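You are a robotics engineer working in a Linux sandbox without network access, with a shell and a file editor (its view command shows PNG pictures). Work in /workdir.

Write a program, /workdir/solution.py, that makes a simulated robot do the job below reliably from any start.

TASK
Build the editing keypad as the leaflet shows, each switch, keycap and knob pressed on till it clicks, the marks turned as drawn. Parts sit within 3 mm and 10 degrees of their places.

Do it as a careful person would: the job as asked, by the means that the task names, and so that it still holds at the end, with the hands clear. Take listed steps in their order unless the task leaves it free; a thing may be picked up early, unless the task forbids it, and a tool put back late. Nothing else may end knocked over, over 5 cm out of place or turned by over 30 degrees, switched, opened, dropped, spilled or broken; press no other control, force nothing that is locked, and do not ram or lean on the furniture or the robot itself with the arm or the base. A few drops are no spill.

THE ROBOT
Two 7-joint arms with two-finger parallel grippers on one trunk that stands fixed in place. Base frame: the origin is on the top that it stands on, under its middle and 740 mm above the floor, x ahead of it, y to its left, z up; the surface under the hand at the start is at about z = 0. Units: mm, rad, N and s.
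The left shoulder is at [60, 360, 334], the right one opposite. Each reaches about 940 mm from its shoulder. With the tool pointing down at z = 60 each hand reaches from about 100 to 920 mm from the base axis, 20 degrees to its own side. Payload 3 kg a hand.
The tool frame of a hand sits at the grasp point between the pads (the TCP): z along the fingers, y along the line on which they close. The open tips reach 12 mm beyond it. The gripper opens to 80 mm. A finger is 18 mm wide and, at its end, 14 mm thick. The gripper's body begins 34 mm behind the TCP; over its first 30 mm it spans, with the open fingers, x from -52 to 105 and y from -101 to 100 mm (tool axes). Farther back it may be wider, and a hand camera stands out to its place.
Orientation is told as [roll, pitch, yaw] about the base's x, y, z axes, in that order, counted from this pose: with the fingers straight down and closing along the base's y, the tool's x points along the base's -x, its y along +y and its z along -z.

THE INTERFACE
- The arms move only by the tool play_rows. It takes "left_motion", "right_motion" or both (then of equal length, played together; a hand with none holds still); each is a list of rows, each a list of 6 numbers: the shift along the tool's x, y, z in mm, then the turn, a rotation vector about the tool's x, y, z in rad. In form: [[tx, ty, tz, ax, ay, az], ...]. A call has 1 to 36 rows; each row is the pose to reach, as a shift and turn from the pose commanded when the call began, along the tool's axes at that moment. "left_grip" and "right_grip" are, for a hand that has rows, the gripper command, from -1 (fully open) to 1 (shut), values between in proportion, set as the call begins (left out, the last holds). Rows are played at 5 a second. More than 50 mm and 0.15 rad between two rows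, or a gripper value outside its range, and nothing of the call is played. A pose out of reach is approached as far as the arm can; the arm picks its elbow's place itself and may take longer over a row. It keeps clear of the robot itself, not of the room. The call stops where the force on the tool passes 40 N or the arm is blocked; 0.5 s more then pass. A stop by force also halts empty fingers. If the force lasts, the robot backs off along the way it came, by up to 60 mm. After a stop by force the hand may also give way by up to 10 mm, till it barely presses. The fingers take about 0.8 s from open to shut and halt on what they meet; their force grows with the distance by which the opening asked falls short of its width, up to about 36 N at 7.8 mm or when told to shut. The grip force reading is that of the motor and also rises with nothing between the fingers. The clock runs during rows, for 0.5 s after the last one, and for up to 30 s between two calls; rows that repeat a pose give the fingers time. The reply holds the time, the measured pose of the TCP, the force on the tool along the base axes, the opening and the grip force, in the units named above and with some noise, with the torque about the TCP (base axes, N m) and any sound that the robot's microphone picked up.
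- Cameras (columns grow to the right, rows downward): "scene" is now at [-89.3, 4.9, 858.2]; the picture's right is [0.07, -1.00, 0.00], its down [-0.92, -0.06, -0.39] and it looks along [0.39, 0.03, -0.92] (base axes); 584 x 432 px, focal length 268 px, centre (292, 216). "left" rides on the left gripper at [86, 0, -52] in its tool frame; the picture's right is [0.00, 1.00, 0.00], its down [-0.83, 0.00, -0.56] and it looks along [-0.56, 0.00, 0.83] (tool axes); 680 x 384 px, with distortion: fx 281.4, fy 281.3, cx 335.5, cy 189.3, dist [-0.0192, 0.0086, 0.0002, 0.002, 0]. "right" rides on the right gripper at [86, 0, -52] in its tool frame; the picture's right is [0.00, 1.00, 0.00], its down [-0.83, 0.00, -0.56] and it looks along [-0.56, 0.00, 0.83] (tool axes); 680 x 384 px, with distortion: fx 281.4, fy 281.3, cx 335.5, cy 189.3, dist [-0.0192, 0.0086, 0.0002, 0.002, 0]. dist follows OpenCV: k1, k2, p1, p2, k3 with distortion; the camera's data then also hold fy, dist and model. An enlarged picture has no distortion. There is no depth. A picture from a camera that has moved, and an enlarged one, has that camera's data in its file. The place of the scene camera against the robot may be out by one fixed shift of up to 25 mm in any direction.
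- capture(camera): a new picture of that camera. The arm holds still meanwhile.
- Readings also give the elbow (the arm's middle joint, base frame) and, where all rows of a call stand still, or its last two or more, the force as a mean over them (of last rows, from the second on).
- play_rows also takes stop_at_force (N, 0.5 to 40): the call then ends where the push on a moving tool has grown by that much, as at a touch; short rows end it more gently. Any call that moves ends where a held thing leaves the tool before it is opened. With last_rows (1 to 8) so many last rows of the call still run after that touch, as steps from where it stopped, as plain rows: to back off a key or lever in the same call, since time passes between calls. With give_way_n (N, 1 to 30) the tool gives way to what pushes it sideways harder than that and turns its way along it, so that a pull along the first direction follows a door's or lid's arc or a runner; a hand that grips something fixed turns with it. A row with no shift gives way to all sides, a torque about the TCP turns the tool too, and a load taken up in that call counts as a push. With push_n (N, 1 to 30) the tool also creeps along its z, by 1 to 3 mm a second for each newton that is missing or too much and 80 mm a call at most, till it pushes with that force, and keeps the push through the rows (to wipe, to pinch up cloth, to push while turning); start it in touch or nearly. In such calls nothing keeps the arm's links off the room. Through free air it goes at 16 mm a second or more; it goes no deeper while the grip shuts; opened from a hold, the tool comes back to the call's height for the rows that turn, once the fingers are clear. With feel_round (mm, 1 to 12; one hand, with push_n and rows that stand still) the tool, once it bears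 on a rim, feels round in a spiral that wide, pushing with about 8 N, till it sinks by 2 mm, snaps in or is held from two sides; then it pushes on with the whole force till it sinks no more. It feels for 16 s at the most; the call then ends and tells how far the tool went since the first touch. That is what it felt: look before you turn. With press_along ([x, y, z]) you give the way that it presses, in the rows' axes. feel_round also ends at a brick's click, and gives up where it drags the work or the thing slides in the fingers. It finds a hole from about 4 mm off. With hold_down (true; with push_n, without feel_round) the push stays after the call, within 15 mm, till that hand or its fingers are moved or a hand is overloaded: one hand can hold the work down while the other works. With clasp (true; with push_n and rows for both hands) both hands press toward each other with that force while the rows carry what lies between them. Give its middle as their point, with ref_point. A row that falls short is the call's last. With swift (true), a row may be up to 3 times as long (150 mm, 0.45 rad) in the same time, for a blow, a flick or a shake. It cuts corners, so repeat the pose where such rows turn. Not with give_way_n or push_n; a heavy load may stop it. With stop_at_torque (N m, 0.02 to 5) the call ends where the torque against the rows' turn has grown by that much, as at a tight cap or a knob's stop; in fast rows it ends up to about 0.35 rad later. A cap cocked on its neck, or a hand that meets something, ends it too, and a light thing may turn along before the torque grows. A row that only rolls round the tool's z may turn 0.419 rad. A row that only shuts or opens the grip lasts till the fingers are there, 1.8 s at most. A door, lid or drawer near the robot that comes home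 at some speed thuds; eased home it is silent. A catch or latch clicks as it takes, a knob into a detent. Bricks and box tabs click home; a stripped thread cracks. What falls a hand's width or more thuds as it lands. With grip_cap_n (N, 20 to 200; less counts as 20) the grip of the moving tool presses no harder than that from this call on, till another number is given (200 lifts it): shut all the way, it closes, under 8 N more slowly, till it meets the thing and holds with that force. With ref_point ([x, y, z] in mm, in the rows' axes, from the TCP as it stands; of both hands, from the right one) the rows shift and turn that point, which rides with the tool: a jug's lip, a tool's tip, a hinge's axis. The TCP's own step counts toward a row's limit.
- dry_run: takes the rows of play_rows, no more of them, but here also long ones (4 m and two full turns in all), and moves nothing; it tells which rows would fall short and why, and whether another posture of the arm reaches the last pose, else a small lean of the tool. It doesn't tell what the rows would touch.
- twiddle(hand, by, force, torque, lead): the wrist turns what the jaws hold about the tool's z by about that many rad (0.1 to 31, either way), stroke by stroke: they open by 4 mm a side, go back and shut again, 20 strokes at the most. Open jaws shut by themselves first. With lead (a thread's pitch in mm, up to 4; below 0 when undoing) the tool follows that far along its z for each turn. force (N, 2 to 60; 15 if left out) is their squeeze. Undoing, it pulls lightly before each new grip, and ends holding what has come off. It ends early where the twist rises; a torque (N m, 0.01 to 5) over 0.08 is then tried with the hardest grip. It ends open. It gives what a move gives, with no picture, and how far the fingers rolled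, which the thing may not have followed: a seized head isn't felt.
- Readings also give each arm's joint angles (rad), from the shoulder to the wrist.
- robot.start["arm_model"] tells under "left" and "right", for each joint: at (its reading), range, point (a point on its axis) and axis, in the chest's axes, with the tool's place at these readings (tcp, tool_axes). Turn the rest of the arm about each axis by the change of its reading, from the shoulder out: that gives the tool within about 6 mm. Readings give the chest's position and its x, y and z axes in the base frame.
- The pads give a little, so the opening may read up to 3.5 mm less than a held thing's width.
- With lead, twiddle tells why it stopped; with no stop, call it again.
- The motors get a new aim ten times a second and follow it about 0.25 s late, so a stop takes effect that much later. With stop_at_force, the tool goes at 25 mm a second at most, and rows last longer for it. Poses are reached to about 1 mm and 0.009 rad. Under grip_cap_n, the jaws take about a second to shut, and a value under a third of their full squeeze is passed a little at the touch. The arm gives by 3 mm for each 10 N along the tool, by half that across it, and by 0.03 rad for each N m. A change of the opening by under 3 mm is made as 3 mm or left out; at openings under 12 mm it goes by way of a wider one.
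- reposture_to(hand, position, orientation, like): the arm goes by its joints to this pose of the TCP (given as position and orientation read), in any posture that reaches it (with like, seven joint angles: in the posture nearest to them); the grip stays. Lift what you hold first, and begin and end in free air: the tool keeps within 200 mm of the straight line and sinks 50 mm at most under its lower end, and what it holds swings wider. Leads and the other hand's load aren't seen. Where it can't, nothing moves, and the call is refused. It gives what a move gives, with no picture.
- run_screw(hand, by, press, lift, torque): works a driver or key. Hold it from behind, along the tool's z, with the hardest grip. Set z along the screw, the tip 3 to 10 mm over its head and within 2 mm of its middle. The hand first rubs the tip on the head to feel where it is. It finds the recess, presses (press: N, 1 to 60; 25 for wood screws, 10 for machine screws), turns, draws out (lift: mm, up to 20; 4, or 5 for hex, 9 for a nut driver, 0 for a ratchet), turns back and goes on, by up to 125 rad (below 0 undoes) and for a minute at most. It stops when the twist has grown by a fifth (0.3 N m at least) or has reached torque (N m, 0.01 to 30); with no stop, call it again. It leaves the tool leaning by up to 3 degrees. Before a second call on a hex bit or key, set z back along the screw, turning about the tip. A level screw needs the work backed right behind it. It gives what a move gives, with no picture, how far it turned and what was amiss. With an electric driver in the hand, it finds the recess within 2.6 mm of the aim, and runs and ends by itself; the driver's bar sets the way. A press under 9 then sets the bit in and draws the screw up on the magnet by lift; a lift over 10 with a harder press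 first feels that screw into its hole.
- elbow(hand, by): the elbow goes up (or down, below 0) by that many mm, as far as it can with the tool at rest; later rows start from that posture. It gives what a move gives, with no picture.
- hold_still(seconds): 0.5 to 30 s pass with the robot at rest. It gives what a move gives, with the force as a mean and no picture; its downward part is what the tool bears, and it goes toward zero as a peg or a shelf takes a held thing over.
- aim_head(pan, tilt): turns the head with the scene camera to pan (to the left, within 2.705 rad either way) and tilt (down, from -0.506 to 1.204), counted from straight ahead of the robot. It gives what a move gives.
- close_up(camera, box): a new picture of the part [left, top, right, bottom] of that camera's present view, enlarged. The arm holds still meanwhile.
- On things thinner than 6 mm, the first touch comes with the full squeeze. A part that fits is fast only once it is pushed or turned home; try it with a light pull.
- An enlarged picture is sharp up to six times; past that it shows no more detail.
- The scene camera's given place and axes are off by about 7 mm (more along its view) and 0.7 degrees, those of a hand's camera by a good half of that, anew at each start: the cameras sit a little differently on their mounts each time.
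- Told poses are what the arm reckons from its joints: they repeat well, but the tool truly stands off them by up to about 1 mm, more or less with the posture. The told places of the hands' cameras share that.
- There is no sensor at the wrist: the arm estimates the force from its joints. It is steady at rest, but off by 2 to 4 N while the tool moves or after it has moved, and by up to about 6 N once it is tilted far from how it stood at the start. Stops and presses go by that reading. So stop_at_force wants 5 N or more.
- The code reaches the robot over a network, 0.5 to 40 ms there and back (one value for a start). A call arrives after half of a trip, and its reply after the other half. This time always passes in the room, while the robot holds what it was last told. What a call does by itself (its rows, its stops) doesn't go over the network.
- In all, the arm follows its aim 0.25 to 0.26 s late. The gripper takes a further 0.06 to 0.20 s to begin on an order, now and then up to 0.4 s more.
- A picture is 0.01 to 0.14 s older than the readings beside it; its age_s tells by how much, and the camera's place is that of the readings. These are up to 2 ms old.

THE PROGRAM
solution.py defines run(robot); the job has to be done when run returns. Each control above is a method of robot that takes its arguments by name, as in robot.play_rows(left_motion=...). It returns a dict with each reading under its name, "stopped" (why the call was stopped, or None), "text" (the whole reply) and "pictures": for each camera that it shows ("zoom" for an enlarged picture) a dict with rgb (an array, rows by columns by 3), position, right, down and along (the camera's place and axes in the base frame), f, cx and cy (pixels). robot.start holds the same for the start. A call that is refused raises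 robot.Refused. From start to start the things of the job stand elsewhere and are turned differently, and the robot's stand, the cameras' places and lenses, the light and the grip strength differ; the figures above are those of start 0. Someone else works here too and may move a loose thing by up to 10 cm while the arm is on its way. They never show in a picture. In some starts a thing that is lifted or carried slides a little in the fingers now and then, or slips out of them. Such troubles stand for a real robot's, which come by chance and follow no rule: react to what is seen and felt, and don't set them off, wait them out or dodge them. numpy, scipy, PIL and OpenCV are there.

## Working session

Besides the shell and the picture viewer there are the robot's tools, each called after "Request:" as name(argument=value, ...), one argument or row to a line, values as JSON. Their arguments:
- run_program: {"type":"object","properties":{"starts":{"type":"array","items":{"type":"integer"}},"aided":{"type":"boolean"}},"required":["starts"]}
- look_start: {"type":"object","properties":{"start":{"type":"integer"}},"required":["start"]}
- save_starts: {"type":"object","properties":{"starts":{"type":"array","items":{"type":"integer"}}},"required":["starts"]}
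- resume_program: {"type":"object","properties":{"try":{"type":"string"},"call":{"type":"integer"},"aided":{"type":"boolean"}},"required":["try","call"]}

Start 0 reads:
time: 0.0
left_position: [625.6, 245.4, 246.6]
left_orientation: [0.0, 0.0, 0.0]
left_contact_force: [0.0, 0.0, 0.0]
left_torque: [0.0, 0.0, 0.0]
left_width: 80.0
left_gripper_force: 0.0
left_joint angles: [0.124, 0.182, 0.079, 2.066, -0.017, 0.894, 0.213]
left_elbow: [195.9, 336.9, 629.9]
right_position: [568.5, -270.4, 250.7]
right_orientation: [0.0, 0.0, 0.0]
right_contact_force: [0.0, 0.0, 0.0]
right_torque: [0.0, 0.0, 0.0]
right_width: 80.0
right_gripper_force: 0.1
right_joint angles: [0.089, 0.009, 0.086, 2.283, -0.002, 0.85, 0.175]
right_elbow: [144.0, -344.9, 649.1]
chest position: [-0.1, -0.0, 333.8]
chest axes: [[1.0, 0.0, 0.0], [0.0, 1.0, 0.0], [0.0, 0.0, 1.0]]
head pan, tilt: [0.07, 1.173]
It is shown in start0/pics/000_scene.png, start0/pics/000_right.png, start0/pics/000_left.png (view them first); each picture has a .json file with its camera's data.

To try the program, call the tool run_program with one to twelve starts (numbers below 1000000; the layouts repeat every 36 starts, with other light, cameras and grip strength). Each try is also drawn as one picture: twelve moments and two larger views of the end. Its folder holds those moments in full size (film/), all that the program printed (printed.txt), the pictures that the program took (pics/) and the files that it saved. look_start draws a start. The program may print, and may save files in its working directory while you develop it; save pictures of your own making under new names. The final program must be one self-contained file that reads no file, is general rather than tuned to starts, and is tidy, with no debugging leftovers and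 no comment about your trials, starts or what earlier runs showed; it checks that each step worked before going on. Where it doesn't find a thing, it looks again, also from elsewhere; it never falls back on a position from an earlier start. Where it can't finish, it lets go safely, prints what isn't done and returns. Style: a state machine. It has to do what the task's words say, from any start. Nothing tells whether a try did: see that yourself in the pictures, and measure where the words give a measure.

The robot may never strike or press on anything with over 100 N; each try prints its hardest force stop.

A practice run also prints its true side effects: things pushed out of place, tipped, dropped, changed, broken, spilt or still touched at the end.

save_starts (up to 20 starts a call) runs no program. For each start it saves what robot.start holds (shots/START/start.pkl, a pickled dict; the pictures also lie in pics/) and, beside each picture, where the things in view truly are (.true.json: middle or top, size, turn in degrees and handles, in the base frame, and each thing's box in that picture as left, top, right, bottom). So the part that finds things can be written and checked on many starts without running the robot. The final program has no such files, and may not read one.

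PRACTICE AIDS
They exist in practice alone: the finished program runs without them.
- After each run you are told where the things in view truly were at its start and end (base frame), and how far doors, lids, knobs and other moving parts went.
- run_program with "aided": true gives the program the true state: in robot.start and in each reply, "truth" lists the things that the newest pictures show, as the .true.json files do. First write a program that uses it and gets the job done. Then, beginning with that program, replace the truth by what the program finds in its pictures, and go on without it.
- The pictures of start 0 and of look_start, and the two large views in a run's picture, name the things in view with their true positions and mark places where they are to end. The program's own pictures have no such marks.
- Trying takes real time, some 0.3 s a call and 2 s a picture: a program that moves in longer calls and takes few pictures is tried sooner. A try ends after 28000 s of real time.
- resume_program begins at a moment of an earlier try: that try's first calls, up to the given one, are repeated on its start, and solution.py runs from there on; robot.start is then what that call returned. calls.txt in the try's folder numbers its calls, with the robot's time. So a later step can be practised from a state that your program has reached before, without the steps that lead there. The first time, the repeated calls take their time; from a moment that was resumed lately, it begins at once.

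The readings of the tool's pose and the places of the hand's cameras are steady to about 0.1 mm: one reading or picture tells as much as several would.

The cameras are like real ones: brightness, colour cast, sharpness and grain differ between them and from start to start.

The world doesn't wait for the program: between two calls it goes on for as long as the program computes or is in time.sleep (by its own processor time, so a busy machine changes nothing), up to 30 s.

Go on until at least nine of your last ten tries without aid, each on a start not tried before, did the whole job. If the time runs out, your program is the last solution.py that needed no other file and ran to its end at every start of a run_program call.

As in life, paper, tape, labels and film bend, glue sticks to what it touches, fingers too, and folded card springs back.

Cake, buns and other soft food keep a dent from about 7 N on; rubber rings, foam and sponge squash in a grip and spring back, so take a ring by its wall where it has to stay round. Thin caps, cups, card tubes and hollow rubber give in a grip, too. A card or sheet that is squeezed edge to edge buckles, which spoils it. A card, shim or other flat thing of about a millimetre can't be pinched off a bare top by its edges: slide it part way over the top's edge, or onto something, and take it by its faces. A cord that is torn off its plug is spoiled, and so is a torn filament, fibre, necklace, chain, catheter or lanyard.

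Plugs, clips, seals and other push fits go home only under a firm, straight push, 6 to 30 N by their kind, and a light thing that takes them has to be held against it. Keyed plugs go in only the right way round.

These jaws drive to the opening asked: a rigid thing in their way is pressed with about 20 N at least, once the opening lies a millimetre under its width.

```bash
cd /workdir; ls -laR . | head -50; cat start0/pics/*.json; nproc; free -g; python3 -c "import cv2, scipy, numpy, sys; print(cv2.__version__, scipy.__version__, numpy.__version__, sys.version)"; pip list 2>/dev/null
```

```text
.:
total 16
drwxr-xr-x  4 agent agent 4096 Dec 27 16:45 .
drwxr-xr-x 22 root  root  4096 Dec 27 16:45 ..
drwxr-xr-x  2 agent agent 4096 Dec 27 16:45 pics
drwxr-xr-x  3 agent agent 4096 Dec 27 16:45 start0

./pics:
total 8
drwxr-xr-x 2 agent agent 4096 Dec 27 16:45 .
drwxr-xr-x 4 agent agent 4096 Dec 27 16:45 ..

./start0:
total 12
drwxr-xr-x 3 agent agent 4096 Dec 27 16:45 .
drwxr-xr-x 4 agent agent 4096 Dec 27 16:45 ..
drwxr-xr-x 2 agent agent 4096 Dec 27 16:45 pics

./start0/pics:
total 912
drwxr-xr-x 2 agent agent   4096 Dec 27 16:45 .
drwxr-xr-x 3 agent agent   4096 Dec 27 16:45 ..
-rw-r--r-- 1 agent agent    269 Jan  1  1970 000_left.json
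-rw-r--r-- 1 agent agent 275807 Jan  1  1970 000_left.png
-rw-r--r-- 1 agent agent    270 Jan  1  1970 000_right.json
-rw-r--r-- 1 agent agent 290362 Jan  1  1970 000_right.png
-rw-r--r-- 1 agent agent    192 Jan  1  1970 000_scene.json
-rw-r--r-- 1 agent agent 341993 Jan  1  1970 000_scene.png
{"position": [539.5, 244.9, 299.1], "right": [0.0003, 1.0, 0.0023], "down": [0.8261, -0.0015, 0.5636], "along": [0.5636, 0.0017, -0.8261], "f": 281.4, "cx": 335.5, "cy": 189.3, "fy": 281.3, "dist": [-0.0192, 0.0086, 0.0002, 0.002, 0], "model": "radial", "age_s": 0.128}{"position": [482.4, -270.9, 302.9], "right": [0.0009, 1.0, 0.0021], "down": [0.8264, -0.0019, 0.5632], "along": [0.5632, 0.0013, -0.8264], "f": 281.4, "cx": 335.5, "cy": 189.3, "fy": 281.3, "dist": [-0.0192, 0.0086, 0.0002, 0.002, 0], "model": "radial", "age_s": 0.129}{"position": [-89.3, 4.9, 858.2], "right": [0.0697, -0.9976, 0.0], "down": [-0.9195, -0.0643, -0.3878], "along": [0.3869, 0.027, -0.9217], "f": 268.5, "cx": 292.0, "cy": 216.0, "age_s": 0.109}2
               total        used        free      shared  buff/cache   available
Mem:               3           0           3           0           0           3
Swap:              0           0           0
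4.12.0 1.16.1 2.3.5 3.13.15 (main, Aug  5 2026, 12:25:43) [GCC 15.3.0]
```

View /workdir/start0/pics/000_scene.png

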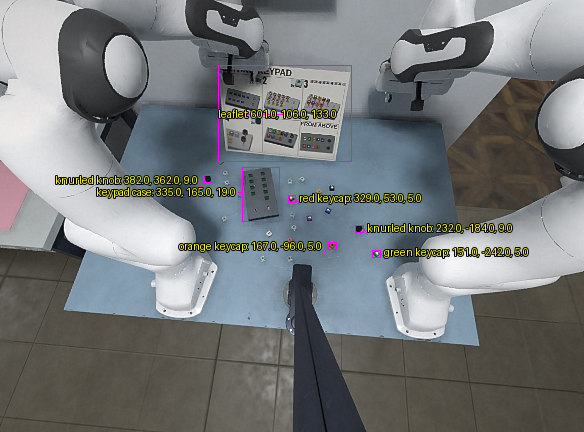

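View /workdir/start0/pics/000_right.png

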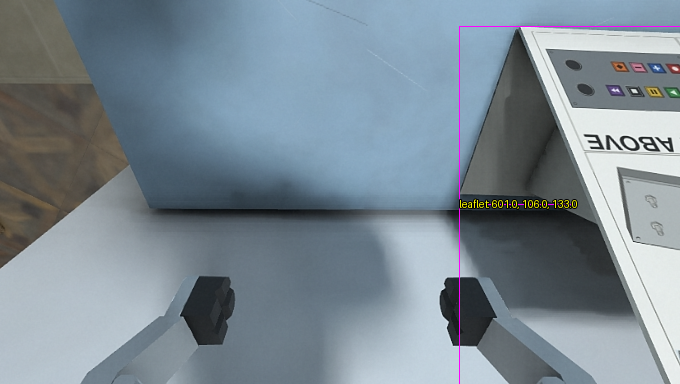

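View /workdir/start0/pics/000_left.png

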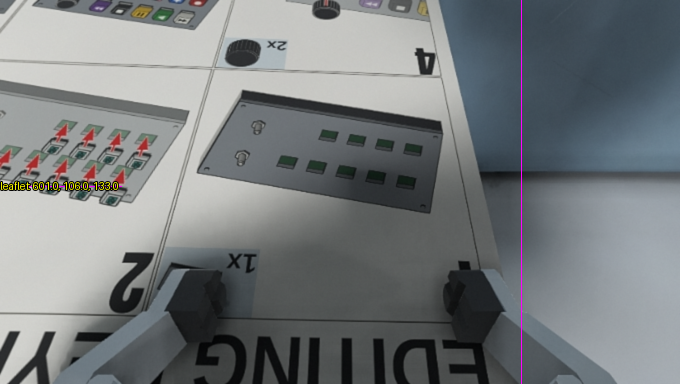

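Request:
save_starts(
  starts=[0,1,2,3,4,5,6,7,8,9,10,11,12,13,14,15,16,17,18,19],
)

```text
shots/0: start.pkl, pics/000_scene.true.json, pics/000_right.true.json, pics/000_left.true.json
shots/1: start.pkl, pics/000_scene.true.json, pics/000_right.true.json, pics/000_left.true.json
shots/2: start.pkl, pics/000_scene.true.json, pics/000_right.true.json, pics/000_left.true.json
shots/3: start.pkl, pics/000_scene.true.json, pics/000_right.true.json, pics/000_left.true.json
shots/4: start.pkl, pics/000_scene.true.json, pics/000_right.true.json, pics/000_left.true.json
shots/5: start.pkl, pics/000_scene.true.json, pics/000_right.true.json, pics/000_left.true.json
shots/6: start.pkl, pics/000_scene.true.json, pics/000_right.true.json, pics/000_left.true.json
shots/7: start.pkl, pics/000_scene.true.json, pics/000_right.true.json, pics/000_left.true.json
shots/8: start.pkl, pics/000_scene.true.json, pics/000_right.true.json, pics/000_left.true.json
shots/9: start.pkl, pics/000_scene.true.json, pics/000_right.true.json, pics/000_left.true.json
shots/10: start.pkl, pics/000_scene.true.json, pics/000_right.true.json, pics/000_left.true.json
shots/11: start.pkl, pics/000_scene.true.json, pics/000_right.true.json, pics/000_left.true.json
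shots/12: start.pkl, pics/000_scene.true.json, pics/000_right.true.json, pics/000_left.true.json
shots/13: start.pkl, pics/000_scene.true.json, pics/000_right.true.json, pics/000_left.true.json
shots/14: start.pkl, pics/000_scene.true.json, pics/000_right.true.json, pics/000_left.true.json
shots/15: start.pkl, pics/000_scene.true.json, pics/000_right.true.json, pics/000_left.true.json
shots/16: start.pkl, pics/000_scene.true.json, pics/000_right.true.json, pics/000_left.true.json
shots/17: start.pkl, pics/000_scene.true.json, pics/000_right.true.json, pics/000_left.true.json
shots/18: start.pkl, pics/000_scene.true.json, pics/000_right.true.json, pics/000_left.true.json
shots/19: start.pkl, pics/000_scene.true.json, pics/000_right.true.json, pics/000_left.true.json
```

Request:
look_start(
  start=1,
)

```text
time: 0.0
left_position: [485.0, 7.1, 332.3]
left_orientation: [0.0, -0.002, 0.0]
left_contact_force: [0.0, 0.0, 0.0]
left_torque: [0.0, 0.0, 0.0]
left_width: 80.0
left_gripper_force: 0.0
left_joint angles: [0.62, 0.014, 0.073, 2.051, -0.002, 1.075, 0.695]
left_elbow: [127.1, 305.1, 649.0]
right_position: [490.8, -446.8, 324.2]
right_orientation: [0.0, 0.002, 0.003]
right_contact_force: [0.0, 0.0, 0.0]
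right_torque: [0.0, 0.0, 0.0]
right_width: 80.0
right_gripper_force: 0.1
right_joint angles: [-0.202, -0.314, 0.003, 2.431, 0.0, 1.026, -0.202]
right_elbow: [41.1, -356.2, 660.0]
chest position: [0.0, -0.1, 334.0]
chest axes: [[1.0, 0.0, 0.0], [0.0, 1.0, 0.0], [0.0, 0.0, 1.0]]
head pan, tilt: [0.122, 1.183]
pictures: runs/002_start1/pics/000_scene.png, runs/002_start1/pics/000_right.png, runs/002_start1/pics/000_left.png
```

```bash
cd /workdir; ls -R shots/0; cat shots/0/pics/000_scene.true.json; python3 -c "
import pickle
d=pickle.load(open('shots/0/start.pkl','rb'))
for k,v in d.items():
    if k=='pictures':
        for c,p in v.items(): print(c,{a:(b if a!='rgb' else b.shape) for a,b in p.items()})
    else: print(k,repr(v))
"
```

```text
shots/0:
pics
start.pkl

shots/0/pics:
000_left.json
000_left.png
000_left.true.json
000_right.json
000_right.png
000_right.true.json
000_scene.json
000_scene.png
000_scene.true.json
{"time_s": 0.0, "things": [{"name": "keypad case", "centre": [335.0, 165.0, 19.0], "size": [190.0, 105.0, 38.0], "yaw": -165.0, "tilt": 0, "foot_top_z": [0.0, 38.0], "box": [242, 167, 279, 221]}, {"name": "green keycap", "centre": [151.0, -242.0, 5.0], "size": [18.0, 18.0, 10.0], "yaw": -49.0, "tilt": 0, "foot_top_z": [0.0, 11.0], "box": [372, 250, 380, 257]}, {"name": "red keycap", "centre": [329.0, 53.0, 5.0], "size": [18.0, 18.0, 10.0], "yaw": 46.0, "tilt": 0, "foot_top_z": [0.0, 11.0], "box": [288, 195, 295, 202]}, {"name": "orange keycap", "centre": [167.0, -96.0, 5.0], "size": [18.0, 18.0, 10.0], "yaw": 144.0, "tilt": 0, "foot_top_z": [0.0, 11.0], "box": [328, 242, 336, 249]}, {"name": "knurled knob", "centre": [382.0, 362.0, 9.0], "size": [22.0, 22.0, 18.0], "yaw": -111.0, "tilt": 0, "foot_top_z": [0.0, 18.0], "box": [204, 175, 211, 182]}, {"name":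 "knurled knob", "centre": [232.0, -184.0, 9.0], "size": [22.0, 22.0, 18.0], "yaw": 130.0, "tilt": 0, "foot_top_z": [0.0, 18.0], "box": [355, 225, 363, 232]}, {"name": "leaflet", "centre": [601.0, 106.0, 133.0], "size": [420.0, 193.0, 265.0], "yaw": -92.0, "tilt": 0, "foot_top_z": [0.0, 265.0], "box": [218, 65, 351, 161]}]}stopped None
text 'time: 0.0\nleft_position: [625.6, 245.4, 246.6]\nleft_orientation: [0.0, 0.0, 0.0]\nleft_contact_force: [0.0, 0.0, 0.0]\nleft_torque: [0.0, 0.0, 0.0]\nleft_width: 80.0\nleft_gripper_force: 0.0\nleft_joint angles: [0.124, 0.182, 0.079, 2.066, -0.017, 0.894, 0.213]\nleft_elbow: [195.9, 336.9, 629.9]\nright_position: [568.5, -270.4, 250.7]\nright_orientation: [0.0, 0.0, 0.0]\nright_contact_force: [0.0, 0.0, 0.0]\nright_torque: [0.0, 0.0, 0.0]\nright_width: 80.0\nright_gripper_force: 0.1\nright_joint angles: [0.089, 0.009, 0.086, 2.283, -0.002, 0.85, 0.175]\nright_elbow: [144.0, -344.9, 649.1]\nchest position: [-0.1, -0.0, 333.8]\nchest axes: [[1.0, 0.0, 0.0], [0.0, 1.0, 0.0], [0.0, 0.0, 1.0]]\nhead pan, tilt: [0.07, 1.173]'
time 0.0
left_position [625.6, 245.4, 246.6]
left_orientation [0.0, 0.0, 0.0]
left_contact_force [0.0, 0.0, 0.0]
left_torque [0.0, 0.0, 0.0]
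left_width 80.0
left_gripper_force 0.0
left_joint angles [0.124, 0.182, 0.079, 2.066, -0.017, 0.894, 0.213]
left_elbow [195.9, 336.9, 629.9]
right_position [568.5, -270.4, 250.7]
right_orientation [0.0, 0.0, 0.0]
right_contact_force [0.0, 0.0, 0.0]
right_torque [0.0, 0.0, 0.0]
right_width 80.0
right_gripper_force 0.1
right_joint angles [0.089, 0.009, 0.086, 2.283, -0.002, 0.85, 0.175]
right_elbow [144.0, -344.9, 649.1]
chest position [-0.1, -0.0, 333.8]
chest axes [[1.0, 0.0, 0.0], [0.0, 1.0, 0.0], [0.0, 0.0, 1.0]]
head pan, tilt [0.07, 1.173]
scene {'position': array([-89.3,   4.9, 858.2]), 'right': array([ 0.0697, -0.9976,  0.    ]), 'down': array([-0.9195, -0.0643, -0.3878]), 'along': array([ 0.3869,  0.027 , -0.9217]), 'f': 268.5, 'cx': 292.0, 'cy': 216.0, 'age_s': 0.109, 'rgb': (432, 584, 3)}
right {'position': array([ 482.4, -270.9,  302.9]), 'right': array([9.0e-04, 1.0e+00, 2.1e-03]), 'down': array([ 0.8264, -0.0019,  0.5632]), 'along': array([ 0.5632,  0.0013, -0.8264]), 'f': 281.4, 'cx': 335.5, 'cy': 189.3, 'fy': 281.3, 'dist': array([-0.0192,  0.0086,  0.0002,  0.002 ,  0.    ]), 'model': 'radial', 'age_s': 0.129, 'rgb': (384, 680, 3)}
left {'position': array([539.5, 244.9, 299.1]), 'right': array([3.0e-04, 1.0e+00, 2.3e-03]), 'down': array([ 0.8261, -0.0015,  0.5636]), 'along': array([ 0.5636,  0.0017, -0.8261]), 'f': 281.4, 'cx': 335.5, 'cy': 189.3, 'fy': 281.3, 'dist': array([-0.0192,  0.0086,  0.0002,  0.002 ,  0.    ]), 'model': 'radial', 'age_s': 0.128, 'rgb': (384, 680, 3)}
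arm_model {'left': {'at': [0.12409, 0.18169, 0.07837, 2.06699, -0.01815, 0.89361, 0.21345], 'range': [[-2.86234, 2.86234], [-1.72788, 1.72788], [-2.86234, 2.86234], [0.10472, 3.03687], [-2.86234, 2.86234], [-0.57596, 3.12414], [-3.64774, 2.07694]], 'point': [[60.0, 360.0, 0.0], [60.0, 360.0, 0.0], [116.6, 352.9, 310.8], [196.1, 336.5, 296.0], [539.5, 263.9, 119.7], [539.5, 263.9, 119.7], [625.5, 245.4, 12.7]], 'axis': [[0.0, 0.0, -1.0], [0.1238, 0.9923, 0.0], [-0.1792, 0.0224, -0.9836], [0.1998, 0.9797, -0.0141], [-0.7618, 0.1644, 0.6266], [0.211, 0.9775, 0.0], [-0.0001, 0.0, 1.0]], 'slides': [False, False, False, False, False, False, False], 'tcp': [625.5, 245.4, -87.3], 'tool_axes': [[-1.0, -0.0008, -0.0001], [-0.0008, 1.0, 0.0], [0.0001, 0.0, -1.0]]}, 'right': {'at': [0.08901, 0.00855, 0.08535, 2.28341, -0.00105, 0.84945, 0.17436], 'range': [[-2.86234, 2.86234], [-1.72788, 1.72788], [-2.86234, 2.86234], [0.10472, 3.03687], [-2.86234, 2.86234], [-0.57596, 3.12414], [-3.64774, 2.07694]], 'point': [[60.0, -360.0, 0.0], [60.0, -360.0, 0.0], [62.7, -359.8, 316.0], [144.0, -345.5, 315.3], [481.6, -285.9, 123.7], [481.6, -285.9, 123.7], [568.3, -270.5, 16.7]], 'axis': [[0.0, 0.0, 1.0], [-0.0888, 0.996, 0.0], [0.0086, 0.0008, 1.0], [-0.1734, 0.9848, 0.0007], [0.7395, 0.1307, -0.6603], [-0.174, 0.9847, 0.0], [0.0001, 0.0, -1.0]], 'slides': [False, False, False, False, False, False, False], 'tcp': [568.3, -270.5, -83.3], 'tool_axes': [[-1.0, -0.0005, -0.0001], [-0.0005, 1.0, 0.0], [0.0001, 0.0, -1.0]]}}
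```

View /workdir/runs/002_start1/pics/000_scene.png

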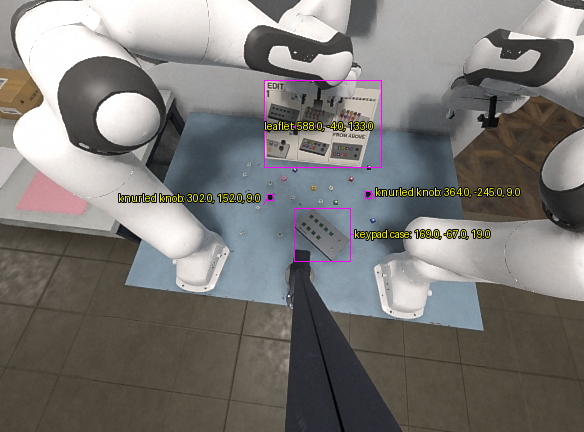

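```bash
cd /workdir; python3 -c "
import json,pickle
for s in range(20):
    t=json.load(open(f'shots/{s}/pics/000_scene.true.json'))
    d=pickle.load(open(f'shots/{s}/start.pkl','rb'))
    print(s, d['left_position'], d['right_position'], d['pictures']['scene']['position'], d['head pan, tilt'])
    for th in t['things']: print('    ',th['name'],th['centre'],th['size'],th['yaw'],th['tilt'],{k:v for k,v in th.items() if k not in ('name','centre','size','yaw','tilt','box','foot_top_z')})
"
python3 -c "
import cv2,numpy as np,pickle
ims=[]
for s in range(20):
    d=pickle.load(open(f'shots/{s}/start.pkl','rb'))
    im=d['pictures']['scene']['rgb'][40:340,120:480,::-1].copy()
    cv2.putText(im,str(s),(5,20),0,0.7,(0,0,255),2)
    ims.append(im)
m=np.vstack([np.hstack(ims[i*5:i*5+5]) for i in range(4)])
cv2.imwrite('/tmp/m.png',m)
"
```

```text
0 [625.6, 245.4, 246.6] [568.5, -270.4, 250.7] [-89.3   4.9 858.2] [0.07, 1.173]
     keypad case [335.0, 165.0, 19.0] [190.0, 105.0, 38.0] -165.0 0 {}
     green keycap [151.0, -242.0, 5.0] [18.0, 18.0, 10.0] -49.0 0 {}
     red keycap [329.0, 53.0, 5.0] [18.0, 18.0, 10.0] 46.0 0 {}
     orange keycap [167.0, -96.0, 5.0] [18.0, 18.0, 10.0] 144.0 0 {}
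     knurled knob [382.0, 362.0, 9.0] [22.0, 22.0, 18.0] -111.0 0 {}
     knurled knob [232.0, -184.0, 9.0] [22.0, 22.0, 18.0] 130.0 0 {}
     leaflet [601.0, 106.0, 133.0] [420.0, 193.0, 265.0] -92.0 0 {}
1 [485.0, 7.1, 332.3] [490.8, -446.8, 324.2] [-91.    8.4 857.4] [0.122, 1.183]
     keypad case [169.0, -67.0, 19.0] [190.0, 105.0, 38.0] -128.0 0 {}
     key switch [394.0, 274.0, 8.0] [16.0, 16.0, 16.0] -154.0 0 {}
     black keycap [497.0, -252.0, 5.0] [18.0, 18.0, 10.0] 2.0 0 {}
     purple keycap [445.0, 66.0, 5.0] [18.0, 18.0, 10.0] -124.0 0 {}
     red keycap [430.0, -176.0, 5.0] [18.0, 18.0, 10.0] -113.0 0 {}
     key switch [447.0, 265.0, 8.0] [16.0, 16.0, 16.0] -96.0 0 {}
     pink keycap [397.0, 108.0, 5.0] [18.0, 18.0, 10.0] -57.0 0 {}
     knurled knob [302.0, 152.0, 9.0] [22.0, 22.0, 18.0] -141.0 0 {}
     knurled knob [364.0, -245.0, 9.0] [22.0, 22.0, 18.0] -60.0 0 {}
     leaflet [588.0, -4.0, 133.0] [420.0, 193.0, 265.0] -89.0 0 {}
2 [500.2, 191.7, 316.4] [504.7, -225.5, 343.1] [-91.6  25.4 859.6] [0.354, 1.152]
     keypad case [329.0, 152.0, 19.0] [190.0, 105.0, 38.0] 86.0 0 {}
     green keycap [416.0, 15.0, 5.0] [18.0, 18.0, 10.0] 45.0 0 {}
     key switch [408.0, 308.0, 8.0] [16.0, 16.0, 16.0] -119.0 0 {}
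     red keycap [461.0, 26.0, 5.0] [18.0, 18.0, 10.0] -65.0 0 {}
     pink keycap [135.0, 41.0, 5.0] [18.0, 18.0, 10.0] -161.0 0 {}
     orange keycap [159.0, -63.0, 5.0] [18.0, 18.0, 10.0] -70.0 0 {}
     knurled knob [280.0, 306.0, 9.0] [22.0, 22.0, 18.0] -56.0 0 {}
     knurled knob [209.0, -170.0, 9.0] [22.0, 22.0, 18.0] 169.0 0 {}
     leaflet [606.0, 179.0, 133.0] [420.0, 193.0, 265.0] -90.0 0 {}
3 [542.2, 238.5, 276.2] [618.6, -190.2, 283.6] [-89.4  18.3 859.7] [0.253, 1.152]
     keypad case [292.0, 54.0, 19.0] [190.0, 105.0, 38.0] 170.0 0 {}
     white keycap [295.0, -69.0, 5.0] [18.0, 18.0, 10.0] 60.0 0 {}
     green keycap [163.0, 186.0, 5.0] [18.0, 18.0, 10.0] 143.0 0 {}
     yellow keycap [136.0, -15.0, 5.0] [18.0, 18.0, 10.0] -27.0 0 {}
     black keycap [218.0, -160.0, 5.0] [18.0, 18.0, 10.0] 53.0 0 {}
     purple keycap [487.0, -157.0, 5.0] [18.0, 18.0, 10.0] -159.0 0 {}
     red keycap [278.0, -188.0, 5.0] [18.0, 18.0, 10.0] -120.0 0 {}
     blue keycap [276.0, 220.0, 5.0] [18.0, 18.0, 10.0] -88.0 0 {}
     key switch [482.0, 411.0, 8.0] [16.0, 16.0, 16.0] 59.0 0 {}
     orange keycap [270.0, -134.0, 5.0] [18.0, 18.0, 10.0] 8.0 0 {}
     knurled knob [363.0, 307.0, 9.0] [22.0, 22.0, 18.0] -112.0 0 {}
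     knurled knob [358.0, -129.0, 9.0] [22.0, 22.0, 18.0] 57.0 0 {}
     leaflet [583.0, 157.0, 133.0] [420.0, 193.0, 265.0] -87.0 0 {}
4 [504.5, 271.1, 326.7] [535.9, -87.0, 343.6] [-96.1  36.3 860.1] [0.517, 1.147]
     keypad case [299.0, 189.0, 19.0] [190.0, 105.0, 38.0] -93.0 0 {}
     white keycap [156.0, -20.0, 5.0] [18.0, 18.0, 10.0] 121.0 0 {}
     green keycap [421.0, -28.0, 5.0] [18.0, 18.0, 10.0] 33.0 0 {}
     yellow keycap [442.0, 288.0, 5.0] [18.0, 18.0, 10.0] 3.0 0 {}
     black keycap [371.0, -105.0, 5.0] [18.0, 18.0, 10.0] 136.0 0 {}
     purple keycap [267.0, 42.0, 5.0] [18.0, 18.0, 10.0] -53.0 0 {}
     red keycap [323.0, 45.0, 5.0] [18.0, 18.0, 10.0] -54.0 0 {}
     key switch [427.0, 128.0, 8.0] [16.0, 16.0, 16.0] 46.0 0 {}
     blue keycap [456.0, 60.0, 5.0] [18.0, 18.0, 10.0] 14.0 0 {}
     pink keycap [426.0, 185.0, 5.0] [18.0, 18.0, 10.0] 169.0 0 {}
     orange keycap [368.0, -28.0, 5.0] [18.0, 18.0, 10.0] -8.0 0 {}
     knurled knob [502.0, -61.0, 9.0] [22.0, 22.0, 18.0] 119.0 0 {}
     leaflet [591.0, 232.0, 133.0] [420.0, 193.0, 265.0] -88.0 0 {}
5 [484.9, -11.7, 313.4] [430.3, -456.0, 326.7] [-92.4  10.7 856.6] [0.157, 1.196]
     keypad case [219.0, -44.0, 19.0] [190.0, 105.0, 38.0] 162.0 0 {}
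     white keycap [178.0, -257.0, 5.0] [18.0, 18.0, 10.0] 110.0 0 {}
     green keycap [355.0, -229.0, 5.0] [18.0, 18.0, 10.0] 50.0 0 {}
     purple keycap [130.0, -224.0, 5.0] [18.0, 18.0, 10.0] -47.0 0 {}
     red keycap [330.0, -166.0, 5.0] [18.0, 18.0, 10.0] 64.0 0 {}
     pink keycap [418.0, -301.0, 5.0] [18.0, 18.0, 10.0] 24.0 0 {}
     knurled knob [210.0, 340.0, 9.0] [22.0, 22.0, 18.0] -19.0 0 {}
     knurled knob [314.0, 83.0, 9.0] [22.0, 22.0, 18.0] 43.0 0 {}
     leaflet [572.0, 29.0, 133.0] [420.0, 193.0, 265.0] -86.0 0 {}
6 [524.0, 451.7, 327.3] [633.1, -64.1, 318.7] [-93.8  32.3 860.2] [0.454, 1.145]
     keypad case [280.0, 190.0, 19.0] [190.0, 105.0, 38.0] -90.0 0 {}
     green keycap [167.0, -24.0, 5.0] [18.0, 18.0, 10.0] 167.0 0 {}
     key switch [423.0, 188.0, 8.0] [16.0, 16.0, 16.0] -87.0 0 {}
     blue keycap [445.0, 276.0, 5.0] [18.0, 18.0, 10.0] 73.0 0 {}
     knurled knob [174.0, 118.0, 9.0] [22.0, 22.0, 18.0] 129.0 0 {}
     leaflet [594.0, 165.0, 133.0] [420.0, 193.0, 265.0] -88.0 0 {}
7 [480.1, 406.2, 341.3] [555.9, -87.8, 353.1] [-92.1  31.  860.9] [0.428, 1.134]
     keypad case [228.0, 258.0, 19.0] [190.0, 105.0, 38.0] -112.0 0 {}
     white keycap [415.0, 184.0, 5.0] [18.0, 18.0, 10.0] -178.0 0 {}
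     green keycap [538.0, -72.0, 5.0] [18.0, 18.0, 10.0] 160.0 0 {}
     yellow keycap [389.0, 307.0, 5.0] [18.0, 18.0, 10.0] 118.0 0 {}
     key switch [462.0, 165.0, 8.0] [16.0, 16.0, 16.0] 138.0 0 {}
     key switch [461.0, 398.0, 8.0] [16.0, 16.0, 16.0] 79.0 0 {}
     key switch [419.0, 495.0, 8.0] [16.0, 16.0, 16.0] -133.0 0 {}
     pink keycap [386.0, 113.0, 5.0] [18.0, 18.0, 10.0] -133.0 0 {}
     key switch [420.0, 456.0, 8.0] [16.0, 16.0, 16.0] -164.0 0 {}
     knurled knob [351.0, -42.0, 9.0] [22.0, 22.0, 18.0] 29.0 0 {}
     leaflet [604.0, 185.0, 133.0] [420.0, 193.0, 265.0] -89.0 0 {}
8 [484.9, -4.3, 311.0] [475.3, -395.6, 295.5] [-88.2  30.4 863.4] [0.4, 1.101]
     keypad case [187.0, -74.0, 19.0] [190.0, 105.0, 38.0] -23.0 0 {}
     key switch [415.0, 290.0, 8.0] [16.0, 16.0, 16.0] 4.0 0 {}
     key switch [448.0, 197.0, 8.0] [16.0, 16.0, 16.0] -68.0 0 {}
     orange keycap [470.0, -5.0, 5.0] [18.0, 18.0, 10.0] 172.0 0 {}
     knurled knob [318.0, 102.0, 9.0] [22.0, 22.0, 18.0] 60.0 0 {}
     knurled knob [59.0, -219.0, 9.0] [22.0, 22.0, 18.0] -28.0 0 {}
     leaflet [599.0, 61.0, 133.0] [420.0, 193.0, 265.0] -92.0 0 {}
9 [502.8, 260.3, 344.0] [632.5, -242.6, 301.8] [-84.3  24.2 864.6] [0.311, 1.087]
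     keypad case [291.0, 54.0, 19.0] [190.0, 105.0, 38.0] -96.0 0 {}
     white keycap [250.0, -207.0, 5.0] [18.0, 18.0, 10.0] 109.0 0 {}
     green keycap [461.0, 59.0, 5.0] [18.0, 18.0, 10.0] 10.0 0 {}
     key switch [494.0, 282.0, 8.0] [16.0, 16.0, 16.0] -1.0 0 {}
     key switch [408.0, 134.0, 8.0] [16.0, 16.0, 16.0] -154.0 0 {}
     pink keycap [503.0, -205.0, 5.0] [18.0, 18.0, 10.0] -116.0 0 {}
     knurled knob [242.0, 341.0, 9.0] [22.0, 22.0, 18.0] -49.0 0 {}
     knurled knob [425.0, 179.0, 9.0] [22.0, 22.0, 18.0] 120.0 0 {}
     leaflet [608.0, 36.0, 133.0] [420.0, 193.0, 265.0] -90.0 0 {}
10 [463.5, 220.1, 316.5] [512.4, -259.3, 293.1] [-88.9  26.1 861.7] [0.351, 1.124]
     keypad case [280.0, 90.0, 19.0] [190.0, 105.0, 38.0] -90.0 0 {}
     key switch [422.0, 279.0, 8.0] [16.0, 16.0, 16.0] 74.0 0 {}
     key switch [428.0, 40.0, 8.0] [16.0, 16.0, 16.0] 36.0 0 {}
     key switch [370.0, 421.0, 8.0] [16.0, 16.0, 16.0] 98.0 0 {}
     black keycap [387.0, 3.0, 5.0] [18.0, 18.0, 10.0] 171.0 0 {}
     key switch [418.0, 180.0, 8.0] [16.0, 16.0, 16.0] -135.0 0 {}
     blue keycap [394.0, -59.0, 5.0] [18.0, 18.0, 10.0] 20.0 0 {}
     key switch [479.0, 271.0, 8.0] [16.0, 16.0, 16.0] -101.0 0 {}
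     pink keycap [412.0, 141.0, 5.0] [18.0, 18.0, 10.0] -28.0 0 {}
     orange keycap [372.0, 89.0, 5.0] [18.0, 18.0, 10.0] 95.0 0 {}
     knurled knob [250.0, -79.0, 9.0] [22.0, 22.0, 18.0] -174.0 0 {}
     knurled knob [455.0, -128.0, 9.0] [22.0, 22.0, 18.0] -19.0 0 {}
     leaflet [590.0, 1.0, 133.0] [420.0, 193.0, 265.0] -91.0 0 {}
11 [484.1, 23.4, 253.5] [385.2, -408.3, 340.1] [-94.1  11.5 855.6] [0.173, 1.21]
     keypad case [188.0, -76.0, 19.0] [190.0, 105.0, 38.0] 88.0 0 {}
     white keycap [450.0, -158.0, 5.0] [18.0, 18.0, 10.0] -7.0 0 {}
     green keycap [268.0, 86.0, 5.0] [18.0, 18.0, 10.0] 46.0 0 {}
     yellow keycap [427.0, 22.0, 5.0] [18.0, 18.0, 10.0] -109.0 0 {}
     key switch [110.0, 213.0, 8.0] [16.0, 16.0, 16.0] 9.0 0 {}
     black keycap [397.0, -220.0, 5.0] [18.0, 18.0, 10.0] 111.0 0 {}
     key switch [281.0, -35.0, 8.0] [16.0, 16.0, 16.0] 8.0 0 {}
     purple keycap [363.0, -117.0, 5.0] [18.0, 18.0, 10.0] 170.0 0 {}
     key switch [433.0, 134.0, 8.0] [16.0, 16.0, 16.0] -15.0 0 {}
     red keycap [506.0, -221.0, 5.0] [18.0, 18.0, 10.0] 162.0 0 {}
     blue keycap [416.0, -259.0, 5.0] [18.0, 18.0, 10.0] -108.0 0 {}
     pink keycap [463.0, -93.0, 5.0] [18.0, 18.0, 10.0] -20.0 0 {}
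     key switch [307.0, -190.0, 8.0] [16.0, 16.0, 16.0] -22.0 0 {}
     orange keycap [73.0, -183.0, 5.0] [18.0, 18.0, 10.0] -59.0 0 {}
     knurled knob [382.0, -12.0, 9.0] [22.0, 22.0, 18.0] -120.0 0 {}
     knurled knob [240.0, -260.0, 9.0] [22.0, 22.0, 18.0] -4.0 0 {}
12 [432.9, 219.4, 294.6] [544.1, -131.0, 288.4] [-98.5  21.1 854.4] [0.332, 1.227]
     keypad case [139.0, 194.0, 19.0] [190.0, 105.0, 38.0] -111.0 0 {}
     key switch [355.0, 394.0, 8.0] [16.0, 16.0, 16.0] -64.0 0 {}
     white keycap [397.0, -143.0, 5.0] [18.0, 18.0, 10.0] -11.0 0 {}
     green keycap [272.0, -66.0, 5.0] [18.0, 18.0, 10.0] 52.0 0 {}
     black keycap [206.0, -58.0, 5.0] [18.0, 18.0, 10.0] -129.0 0 {}
     purple keycap [186.0, -162.0, 5.0] [18.0, 18.0, 10.0] 115.0 0 {}
     red keycap [257.0, -130.0, 5.0] [18.0, 18.0, 10.0] -42.0 0 {}
     blue keycap [269.0, 114.0, 5.0] [18.0, 18.0, 10.0] 66.0 0 {}
     pink keycap [36.0, -117.0, 5.0] [18.0, 18.0, 10.0] -104.0 0 {}
     orange keycap [5.0, 90.0, 5.0] [18.0, 18.0, 10.0] 42.0 0 {}
     knurled knob [296.0, 235.0, 9.0] [22.0, 22.0, 18.0] -18.0 0 {}
     knurled knob [349.0, 190.0, 9.0] [22.0, 22.0, 18.0] -149.0 0 {}
     leaflet [497.0, 145.0, 133.0] [420.0, 193.0, 265.0] -90.0 0 {}
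13 [479.0, 78.0, 324.3] [586.1, -361.2, 265.4] [-84.9  11.  861.9] [0.145, 1.122]
     keypad case [216.0, 152.0, 19.0] [190.0, 105.0, 38.0] -82.0 0 {}
     green keycap [405.0, -142.0, 5.0] [18.0, 18.0, 10.0] 167.0 0 {}
     purple keycap [377.0, 81.0, 5.0] [18.0, 18.0, 10.0] 116.0 0 {}
     key switch [415.0, 253.0, 8.0] [16.0, 16.0, 16.0] -70.0 0 {}
     pink keycap [33.0, -184.0, 5.0] [18.0, 18.0, 10.0] -176.0 0 {}
     knurled knob [312.0, 198.0, 9.0] [22.0, 22.0, 18.0] 178.0 0 {}
     knurled knob [106.0, -18.0, 9.0] [22.0, 22.0, 18.0] -20.0 0 {}
     leaflet [545.0, 263.0, 133.0] [420.0, 193.0, 265.0] -92.0 0 {}
14 [520.2, 144.1, 284.2] [612.6, -302.6, 338.3] [-83.1   2.2 862.6] [0.028, 1.112]
     keypad case [340.0, 118.0, 19.0] [190.0, 105.0, 38.0] -168.0 0 {}
     green keycap [426.0, -115.0, 5.0] [18.0, 18.0, 10.0] -132.0 0 {}
     black keycap [414.0, -34.0, 5.0] [18.0, 18.0, 10.0] 71.0 0 {}
     pink keycap [267.0, -79.0, 5.0] [18.0, 18.0, 10.0] -14.0 0 {}
     knurled knob [249.0, 246.0, 9.0] [22.0, 22.0, 18.0] -17.0 0 {}
     knurled knob [366.0, -100.0, 9.0] [22.0, 22.0, 18.0] -134.0 0 {}
     leaflet [576.0, 84.0, 133.0] [420.0, 193.0, 265.0] -92.0 0 {}
15 [482.1, 55.9, 326.3] [375.8, -366.6, 331.3] [-92.7  -1.9 855.8] [-0.03, 1.206]
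     keypad case [302.0, 64.0, 19.0] [190.0, 105.0, 38.0] -105.0 0 {}
     white keycap [396.0, -256.0, 5.0] [18.0, 18.0, 10.0] 31.0 0 {}
     red keycap [417.0, -150.0, 5.0] [18.0, 18.0, 10.0] 160.0 0 {}
     orange keycap [305.0, -231.0, 5.0] [18.0, 18.0, 10.0] -117.0 0 {}
     knurled knob [441.0, 280.0, 9.0] [22.0, 22.0, 18.0] -120.0 0 {}
     knurled knob [252.0, -80.0, 9.0] [22.0, 22.0, 18.0] -136.0 0 {}
     leaflet [547.0, 36.0, 133.0] [420.0, 193.0, 265.0] -88.0 0 {}
16 [483.0, 44.2, 350.8] [454.7, -327.6, 249.6] [-91.2  12.4 857.6] [0.178, 1.182]
     keypad case [239.0, 6.0, 19.0] [190.0, 105.0, 38.0] 6.0 0 {}
     white keycap [398.0, 37.0, 5.0] [18.0, 18.0, 10.0] -35.0 0 {}
     green keycap [185.0, -179.0, 5.0] [18.0, 18.0, 10.0] -136.0 0 {}
     key switch [80.0, 165.0, 8.0] [16.0, 16.0, 16.0] -154.0 0 {}
     yellow keycap [323.0, -134.0, 5.0] [18.0, 18.0, 10.0] -49.0 0 {}
     black keycap [177.0, 158.0, 5.0] [18.0, 18.0, 10.0] -105.0 0 {}
     key switch [302.0, 454.0, 8.0] [16.0, 16.0, 16.0] 17.0 0 {}
     purple keycap [406.0, -18.0, 5.0] [18.0, 18.0, 10.0] -121.0 0 {}
     key switch [416.0, 248.0, 8.0] [16.0, 16.0, 16.0] 153.0 0 {}
     red keycap [345.0, -174.0, 5.0] [18.0, 18.0, 10.0] -71.0 0 {}
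     blue keycap [267.0, -168.0, 5.0] [18.0, 18.0, 10.0] 60.0 0 {}
     key switch [77.0, 248.0, 8.0] [16.0, 16.0, 16.0] -122.0 0 {}
     pink keycap [415.0, -113.0, 5.0] [18.0, 18.0, 10.0] -101.0 0 {}
     orange keycap [352.0, 95.0, 5.0] [18.0, 18.0, 10.0] 9.0 0 {}
     knurled knob [366.0, 343.0, 9.0] [22.0, 22.0, 18.0] 108.0 0 {}
     knurled knob [235.0, -99.0, 9.0] [22.0, 22.0, 18.0] 131.0 0 {}
17 [541.5, 141.6, 273.3] [645.6, -259.0, 257.9] [-83.5   9.2 862.7] [0.119, 1.112]
     keypad case [225.0, 112.0, 19.0] [190.0, 105.0, 38.0] -86.0 0 {}
     white keycap [361.0, 199.0, 5.0] [18.0, 18.0, 10.0] -138.0 0 {}
     key switch [68.0, 164.0, 8.0] [16.0, 16.0, 16.0] -168.0 0 {}
     green keycap [324.0, -85.0, 5.0] [18.0, 18.0, 10.0] -147.0 0 {}
     yellow keycap [301.0, -136.0, 5.0] [18.0, 18.0, 10.0] -69.0 0 {}
     black keycap [464.0, -65.0, 5.0] [18.0, 18.0, 10.0] -9.0 0 {}
     purple keycap [339.0, 53.0, 5.0] [18.0, 18.0, 10.0] -171.0 0 {}
     key switch [516.0, 401.0, 8.0] [16.0, 16.0, 16.0] 93.0 0 {}
     red keycap [430.0, 40.0, 5.0] [18.0, 18.0, 10.0] 64.0 0 {}
     blue keycap [207.0, -226.0, 5.0] [18.0, 18.0, 10.0] 88.0 0 {}
     pink keycap [385.0, -106.0, 5.0] [18.0, 18.0, 10.0] 93.0 0 {}
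     orange keycap [298.0, -213.0, 5.0] [18.0, 18.0, 10.0] 8.0 0 {}
     knurled knob [185.0, 330.0, 9.0] [22.0, 22.0, 18.0] -135.0 0 {}
     knurled knob [346.0, -147.0, 9.0] [22.0, 22.0, 18.0] -96.0 0 {}
     leaflet [595.0, 90.0, 133.0] [420.0, 193.0, 265.0] -89.0 0 {}
18 [502.3, 445.9, 252.4] [526.9, -75.2, 334.2] [-107.3   42.9  856.3] [0.682, 1.201]
     keypad case [152.0, 163.0, 19.0] [190.0, 105.0, 38.0] 9.0 0 {}
     key switch [456.0, 356.0, 8.0] [16.0, 16.0, 16.0] 81.0 0 {}
     green keycap [436.0, 240.0, 5.0] [18.0, 18.0, 10.0] 18.0 0 {}
     key switch [498.0, 432.0, 8.0] [16.0, 16.0, 16.0] 32.0 0 {}
     knurled knob [249.0, -64.0, 9.0] [22.0, 22.0, 18.0] 35.0 0 {}
     leaflet [586.0, 98.0, 133.0] [420.0, 193.0, 265.0] -92.0 0 {}
19 [498.9, 231.9, 257.6] [508.0, -148.3, 331.1] [-84.8  18.1 863. ] [0.236, 1.108]
     keypad case [284.0, 177.0, 19.0] [190.0, 105.0, 38.0] -82.0 0 {}
     white keycap [456.0, 71.0, 5.0] [18.0, 18.0, 10.0] 0.0 0 {}
     green keycap [418.0, -166.0, 5.0] [18.0, 18.0, 10.0] -167.0 0 {}
     key switch [445.0, 318.0, 8.0] [16.0, 16.0, 16.0] -24.0 0 {}
     key switch [426.0, 446.0, 8.0] [16.0, 16.0, 16.0] -155.0 0 {}
     key switch [474.0, 525.0, 8.0] [16.0, 16.0, 16.0] 96.0 0 {}
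     pink keycap [402.0, -55.0, 5.0] [18.0, 18.0, 10.0] 46.0 0 {}
     key switch [430.0, 208.0, 8.0] [16.0, 16.0, 16.0] -108.0 0 {}
     knurled knob [225.0, 330.0, 9.0] [22.0, 22.0, 18.0] 117.0 0 {}
     knurled knob [357.0, 12.0, 9.0] [22.0, 22.0, 18.0] 127.0 0 {}
     leaflet [600.0, 222.0, 133.0] [420.0, 193.0, 265.0] -91.0 0 {}
```

View /tmp/m.png

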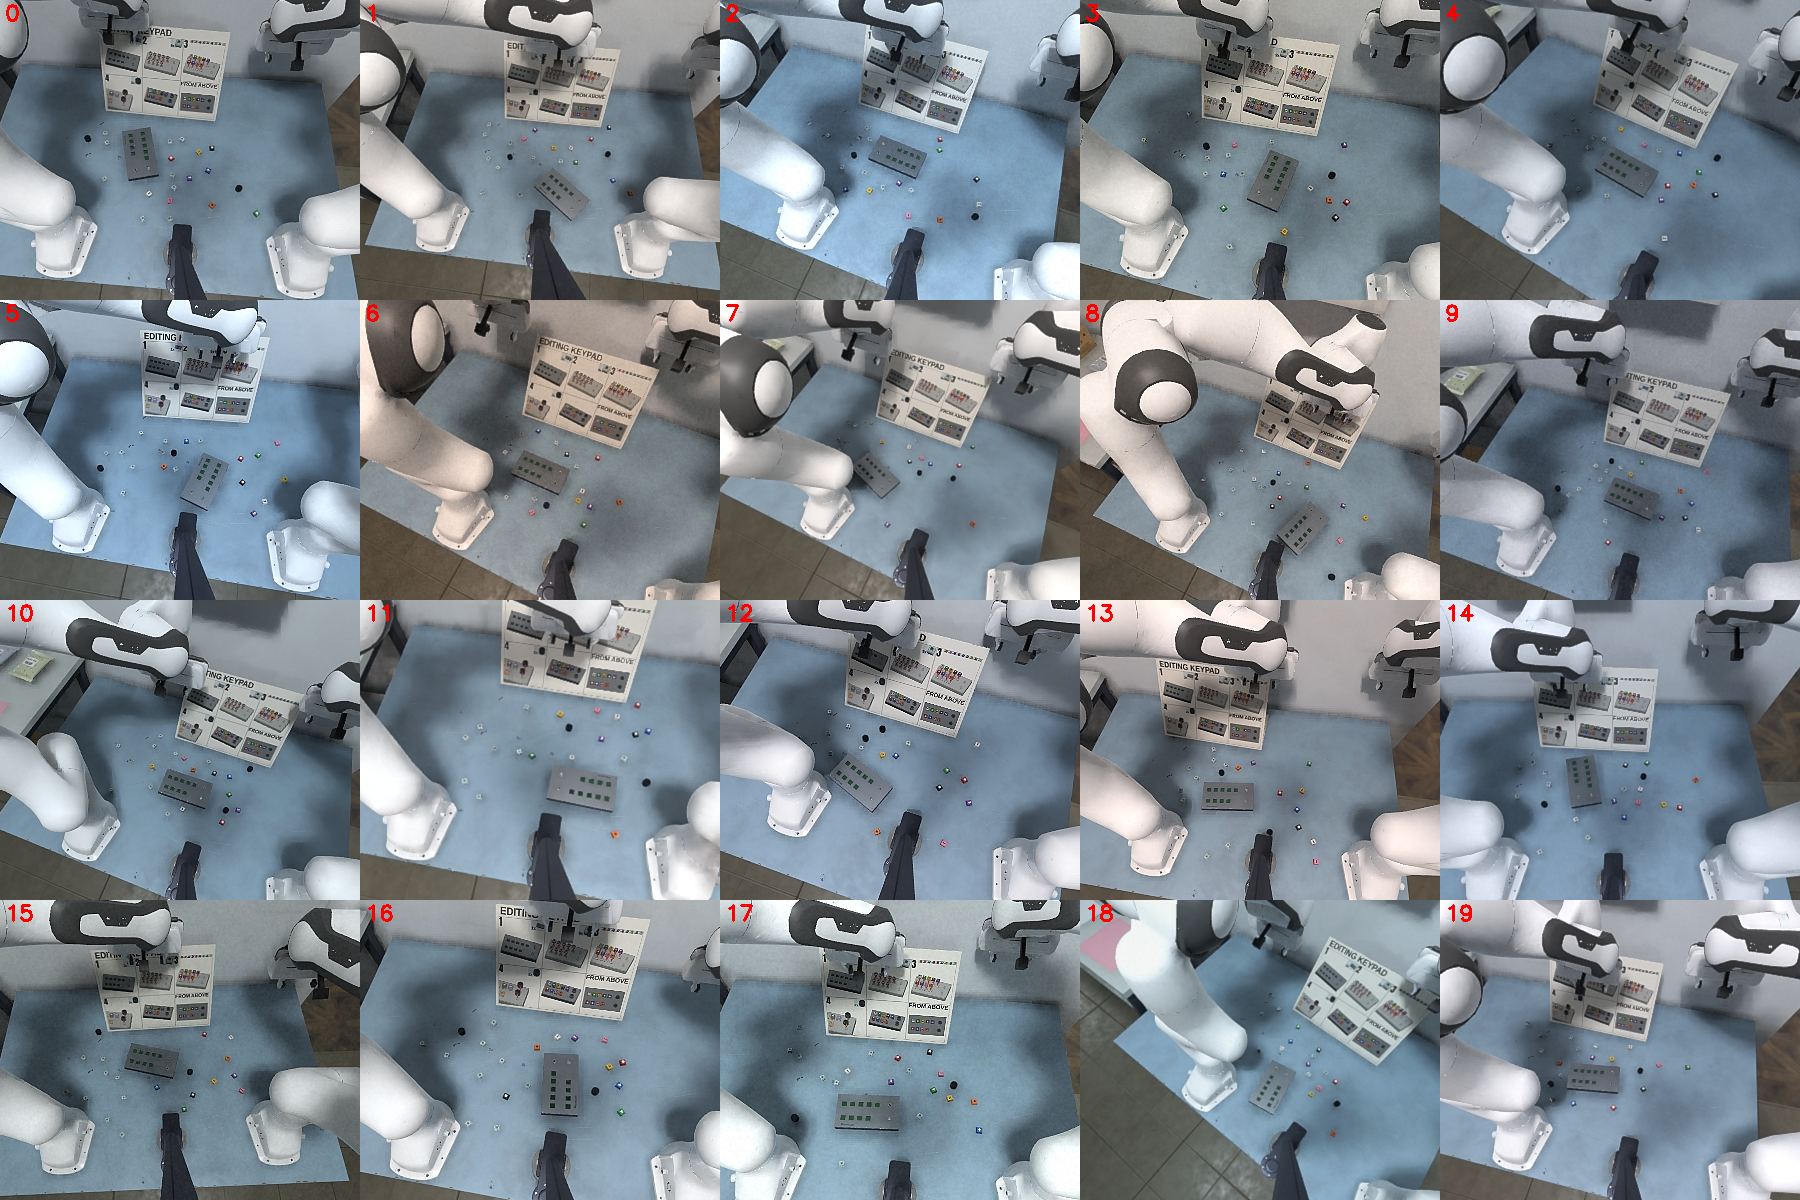

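```bash
mkdir -p /workdir/dev; cd /workdir; cat > dev/base.py <<'EOF'
import numpy as np, cv2, pickle
from scipy.spatial.transform import Rotation as Rot
R0=np.diag([-1.,1,-1])
def rot_of(o): return Rot.from_euler('xyz',o).as_matrix()@R0
def down(yaw,pitch=0.,roll=0.): return Rot.from_euler('z',yaw).as_matrix()@Rot.from_euler('xy',[roll,pitch]).as_matrix()@R0
class Bot:
    def __init__(s,robot):
        s.r=robot; s.last=robot.start
        s.p={h:np.array(robot.start[h+'_position'],float) for h in('left','right')}
        s.R={h:rot_of(robot.start[h+'_orientation']) for h in('left','right')}
        s.n=0
    def rows(s,h,p,R,step=45,ang=0.14):
        d=s.R[h].T@(np.array(p,float)-s.p[h]); a=Rot.from_matrix(s.R[h].T@R).as_rotvec()
        n=int(max(1,np.ceil(np.linalg.norm(d)/step),np.ceil(np.linalg.norm(a)/ang)))
        return [list(np.r_[d,a]*(i+1)/n) for i in range(n)]
    def move(s,h,p,R=None,grip=None,step=45,hold=0,**kw):
        R=s.R[h] if R is None else R
        rows=s.rows(h,p,R,step); rows+= [rows[-1]]*hold
        k={h+'_motion':rows}
        if grip is not None: k[h+'_grip']=grip
        o=s.r.play_rows(**k,**kw); s.last=o
        s.p[h]=np.array(p,float); s.R[h]=R
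        if o['stopped']:
            s.p[h]=np.array(o[h+'_position']); s.R[h]=rot_of(o[h+'_orientation'])
        print('move',h,np.round(p,1),'->',o[h+'_position'],o[h+'_orientation'],'F',o[h+'_contact_force'],'w',o[h+'_width'],o[h+'_gripper_force'],o['stopped'],'t',o['time'],list(o.get('pictures',{})))
        return o
    def save(s,o,name):
        pickle.dump(o,open(name+'.pkl','wb'))
EOF
cat dev/base.py > solution.py; cat >> solution.py <<'EOF'
def run(robot):
    b=Bot(robot)
    print([a for a in dir(robot) if not a.startswith('_')])
    print(robot.start.get('truth'))
    o=b.move('left',b.p['left']*[1,1,0]+[0,0,380])
    print(o['text']); print(o.keys())
    b.move('right',b.p['right']*[1,1,0]+[0,0,380])
    b.move('left',[400,560,380])
    b.move('right',[400,-450,380])
    o=robot.capture(camera='scene'); print(o['text'])
    o=robot.close_up(camera='scene',box=[210,60,360,170]); print(o['text']); print({k:(v if k!='rgb' else v.shape) for k,v in o['pictures']['zoom'].items()})
    o=robot.close_up(camera='scene',box=[290,110,360,165]); print({k:(v if k!='rgb' else v.shape) for k,v in o['pictures']['zoom'].items()})
    o=robot.close_up(camera='scene',box=[230,160,330,235])
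    b.move('left',[330,106,330],down(0,-0.35))
    o=robot.capture(camera='left')
    o=robot.close_up(camera='left',box=[170,96,510,288]); print({k:(v if k!='rgb' else v.shape) for k,v in o['pictures']['zoom'].items()})
    b.move('left',[370,106,250],down(0,-0.2))
    o=robot.capture(camera='left')
    b.move('left',[335,165,120],down(0,0))
    o=robot.capture(camera='left')
    o=robot.close_up(camera='left',box=[170,0,510,192])
    b.move('left',[329,53,120],down(0,0))
    b.move('left',[329,53,40],down(0,0))
    o=robot.capture(camera='left')
    o=robot.close_up(camera='left',box=[250,80,420,180])
    print(o.get('truth'))
    b.move('left',[329,53,200],down(0,0))
EOF
```

```text
(no output)
```

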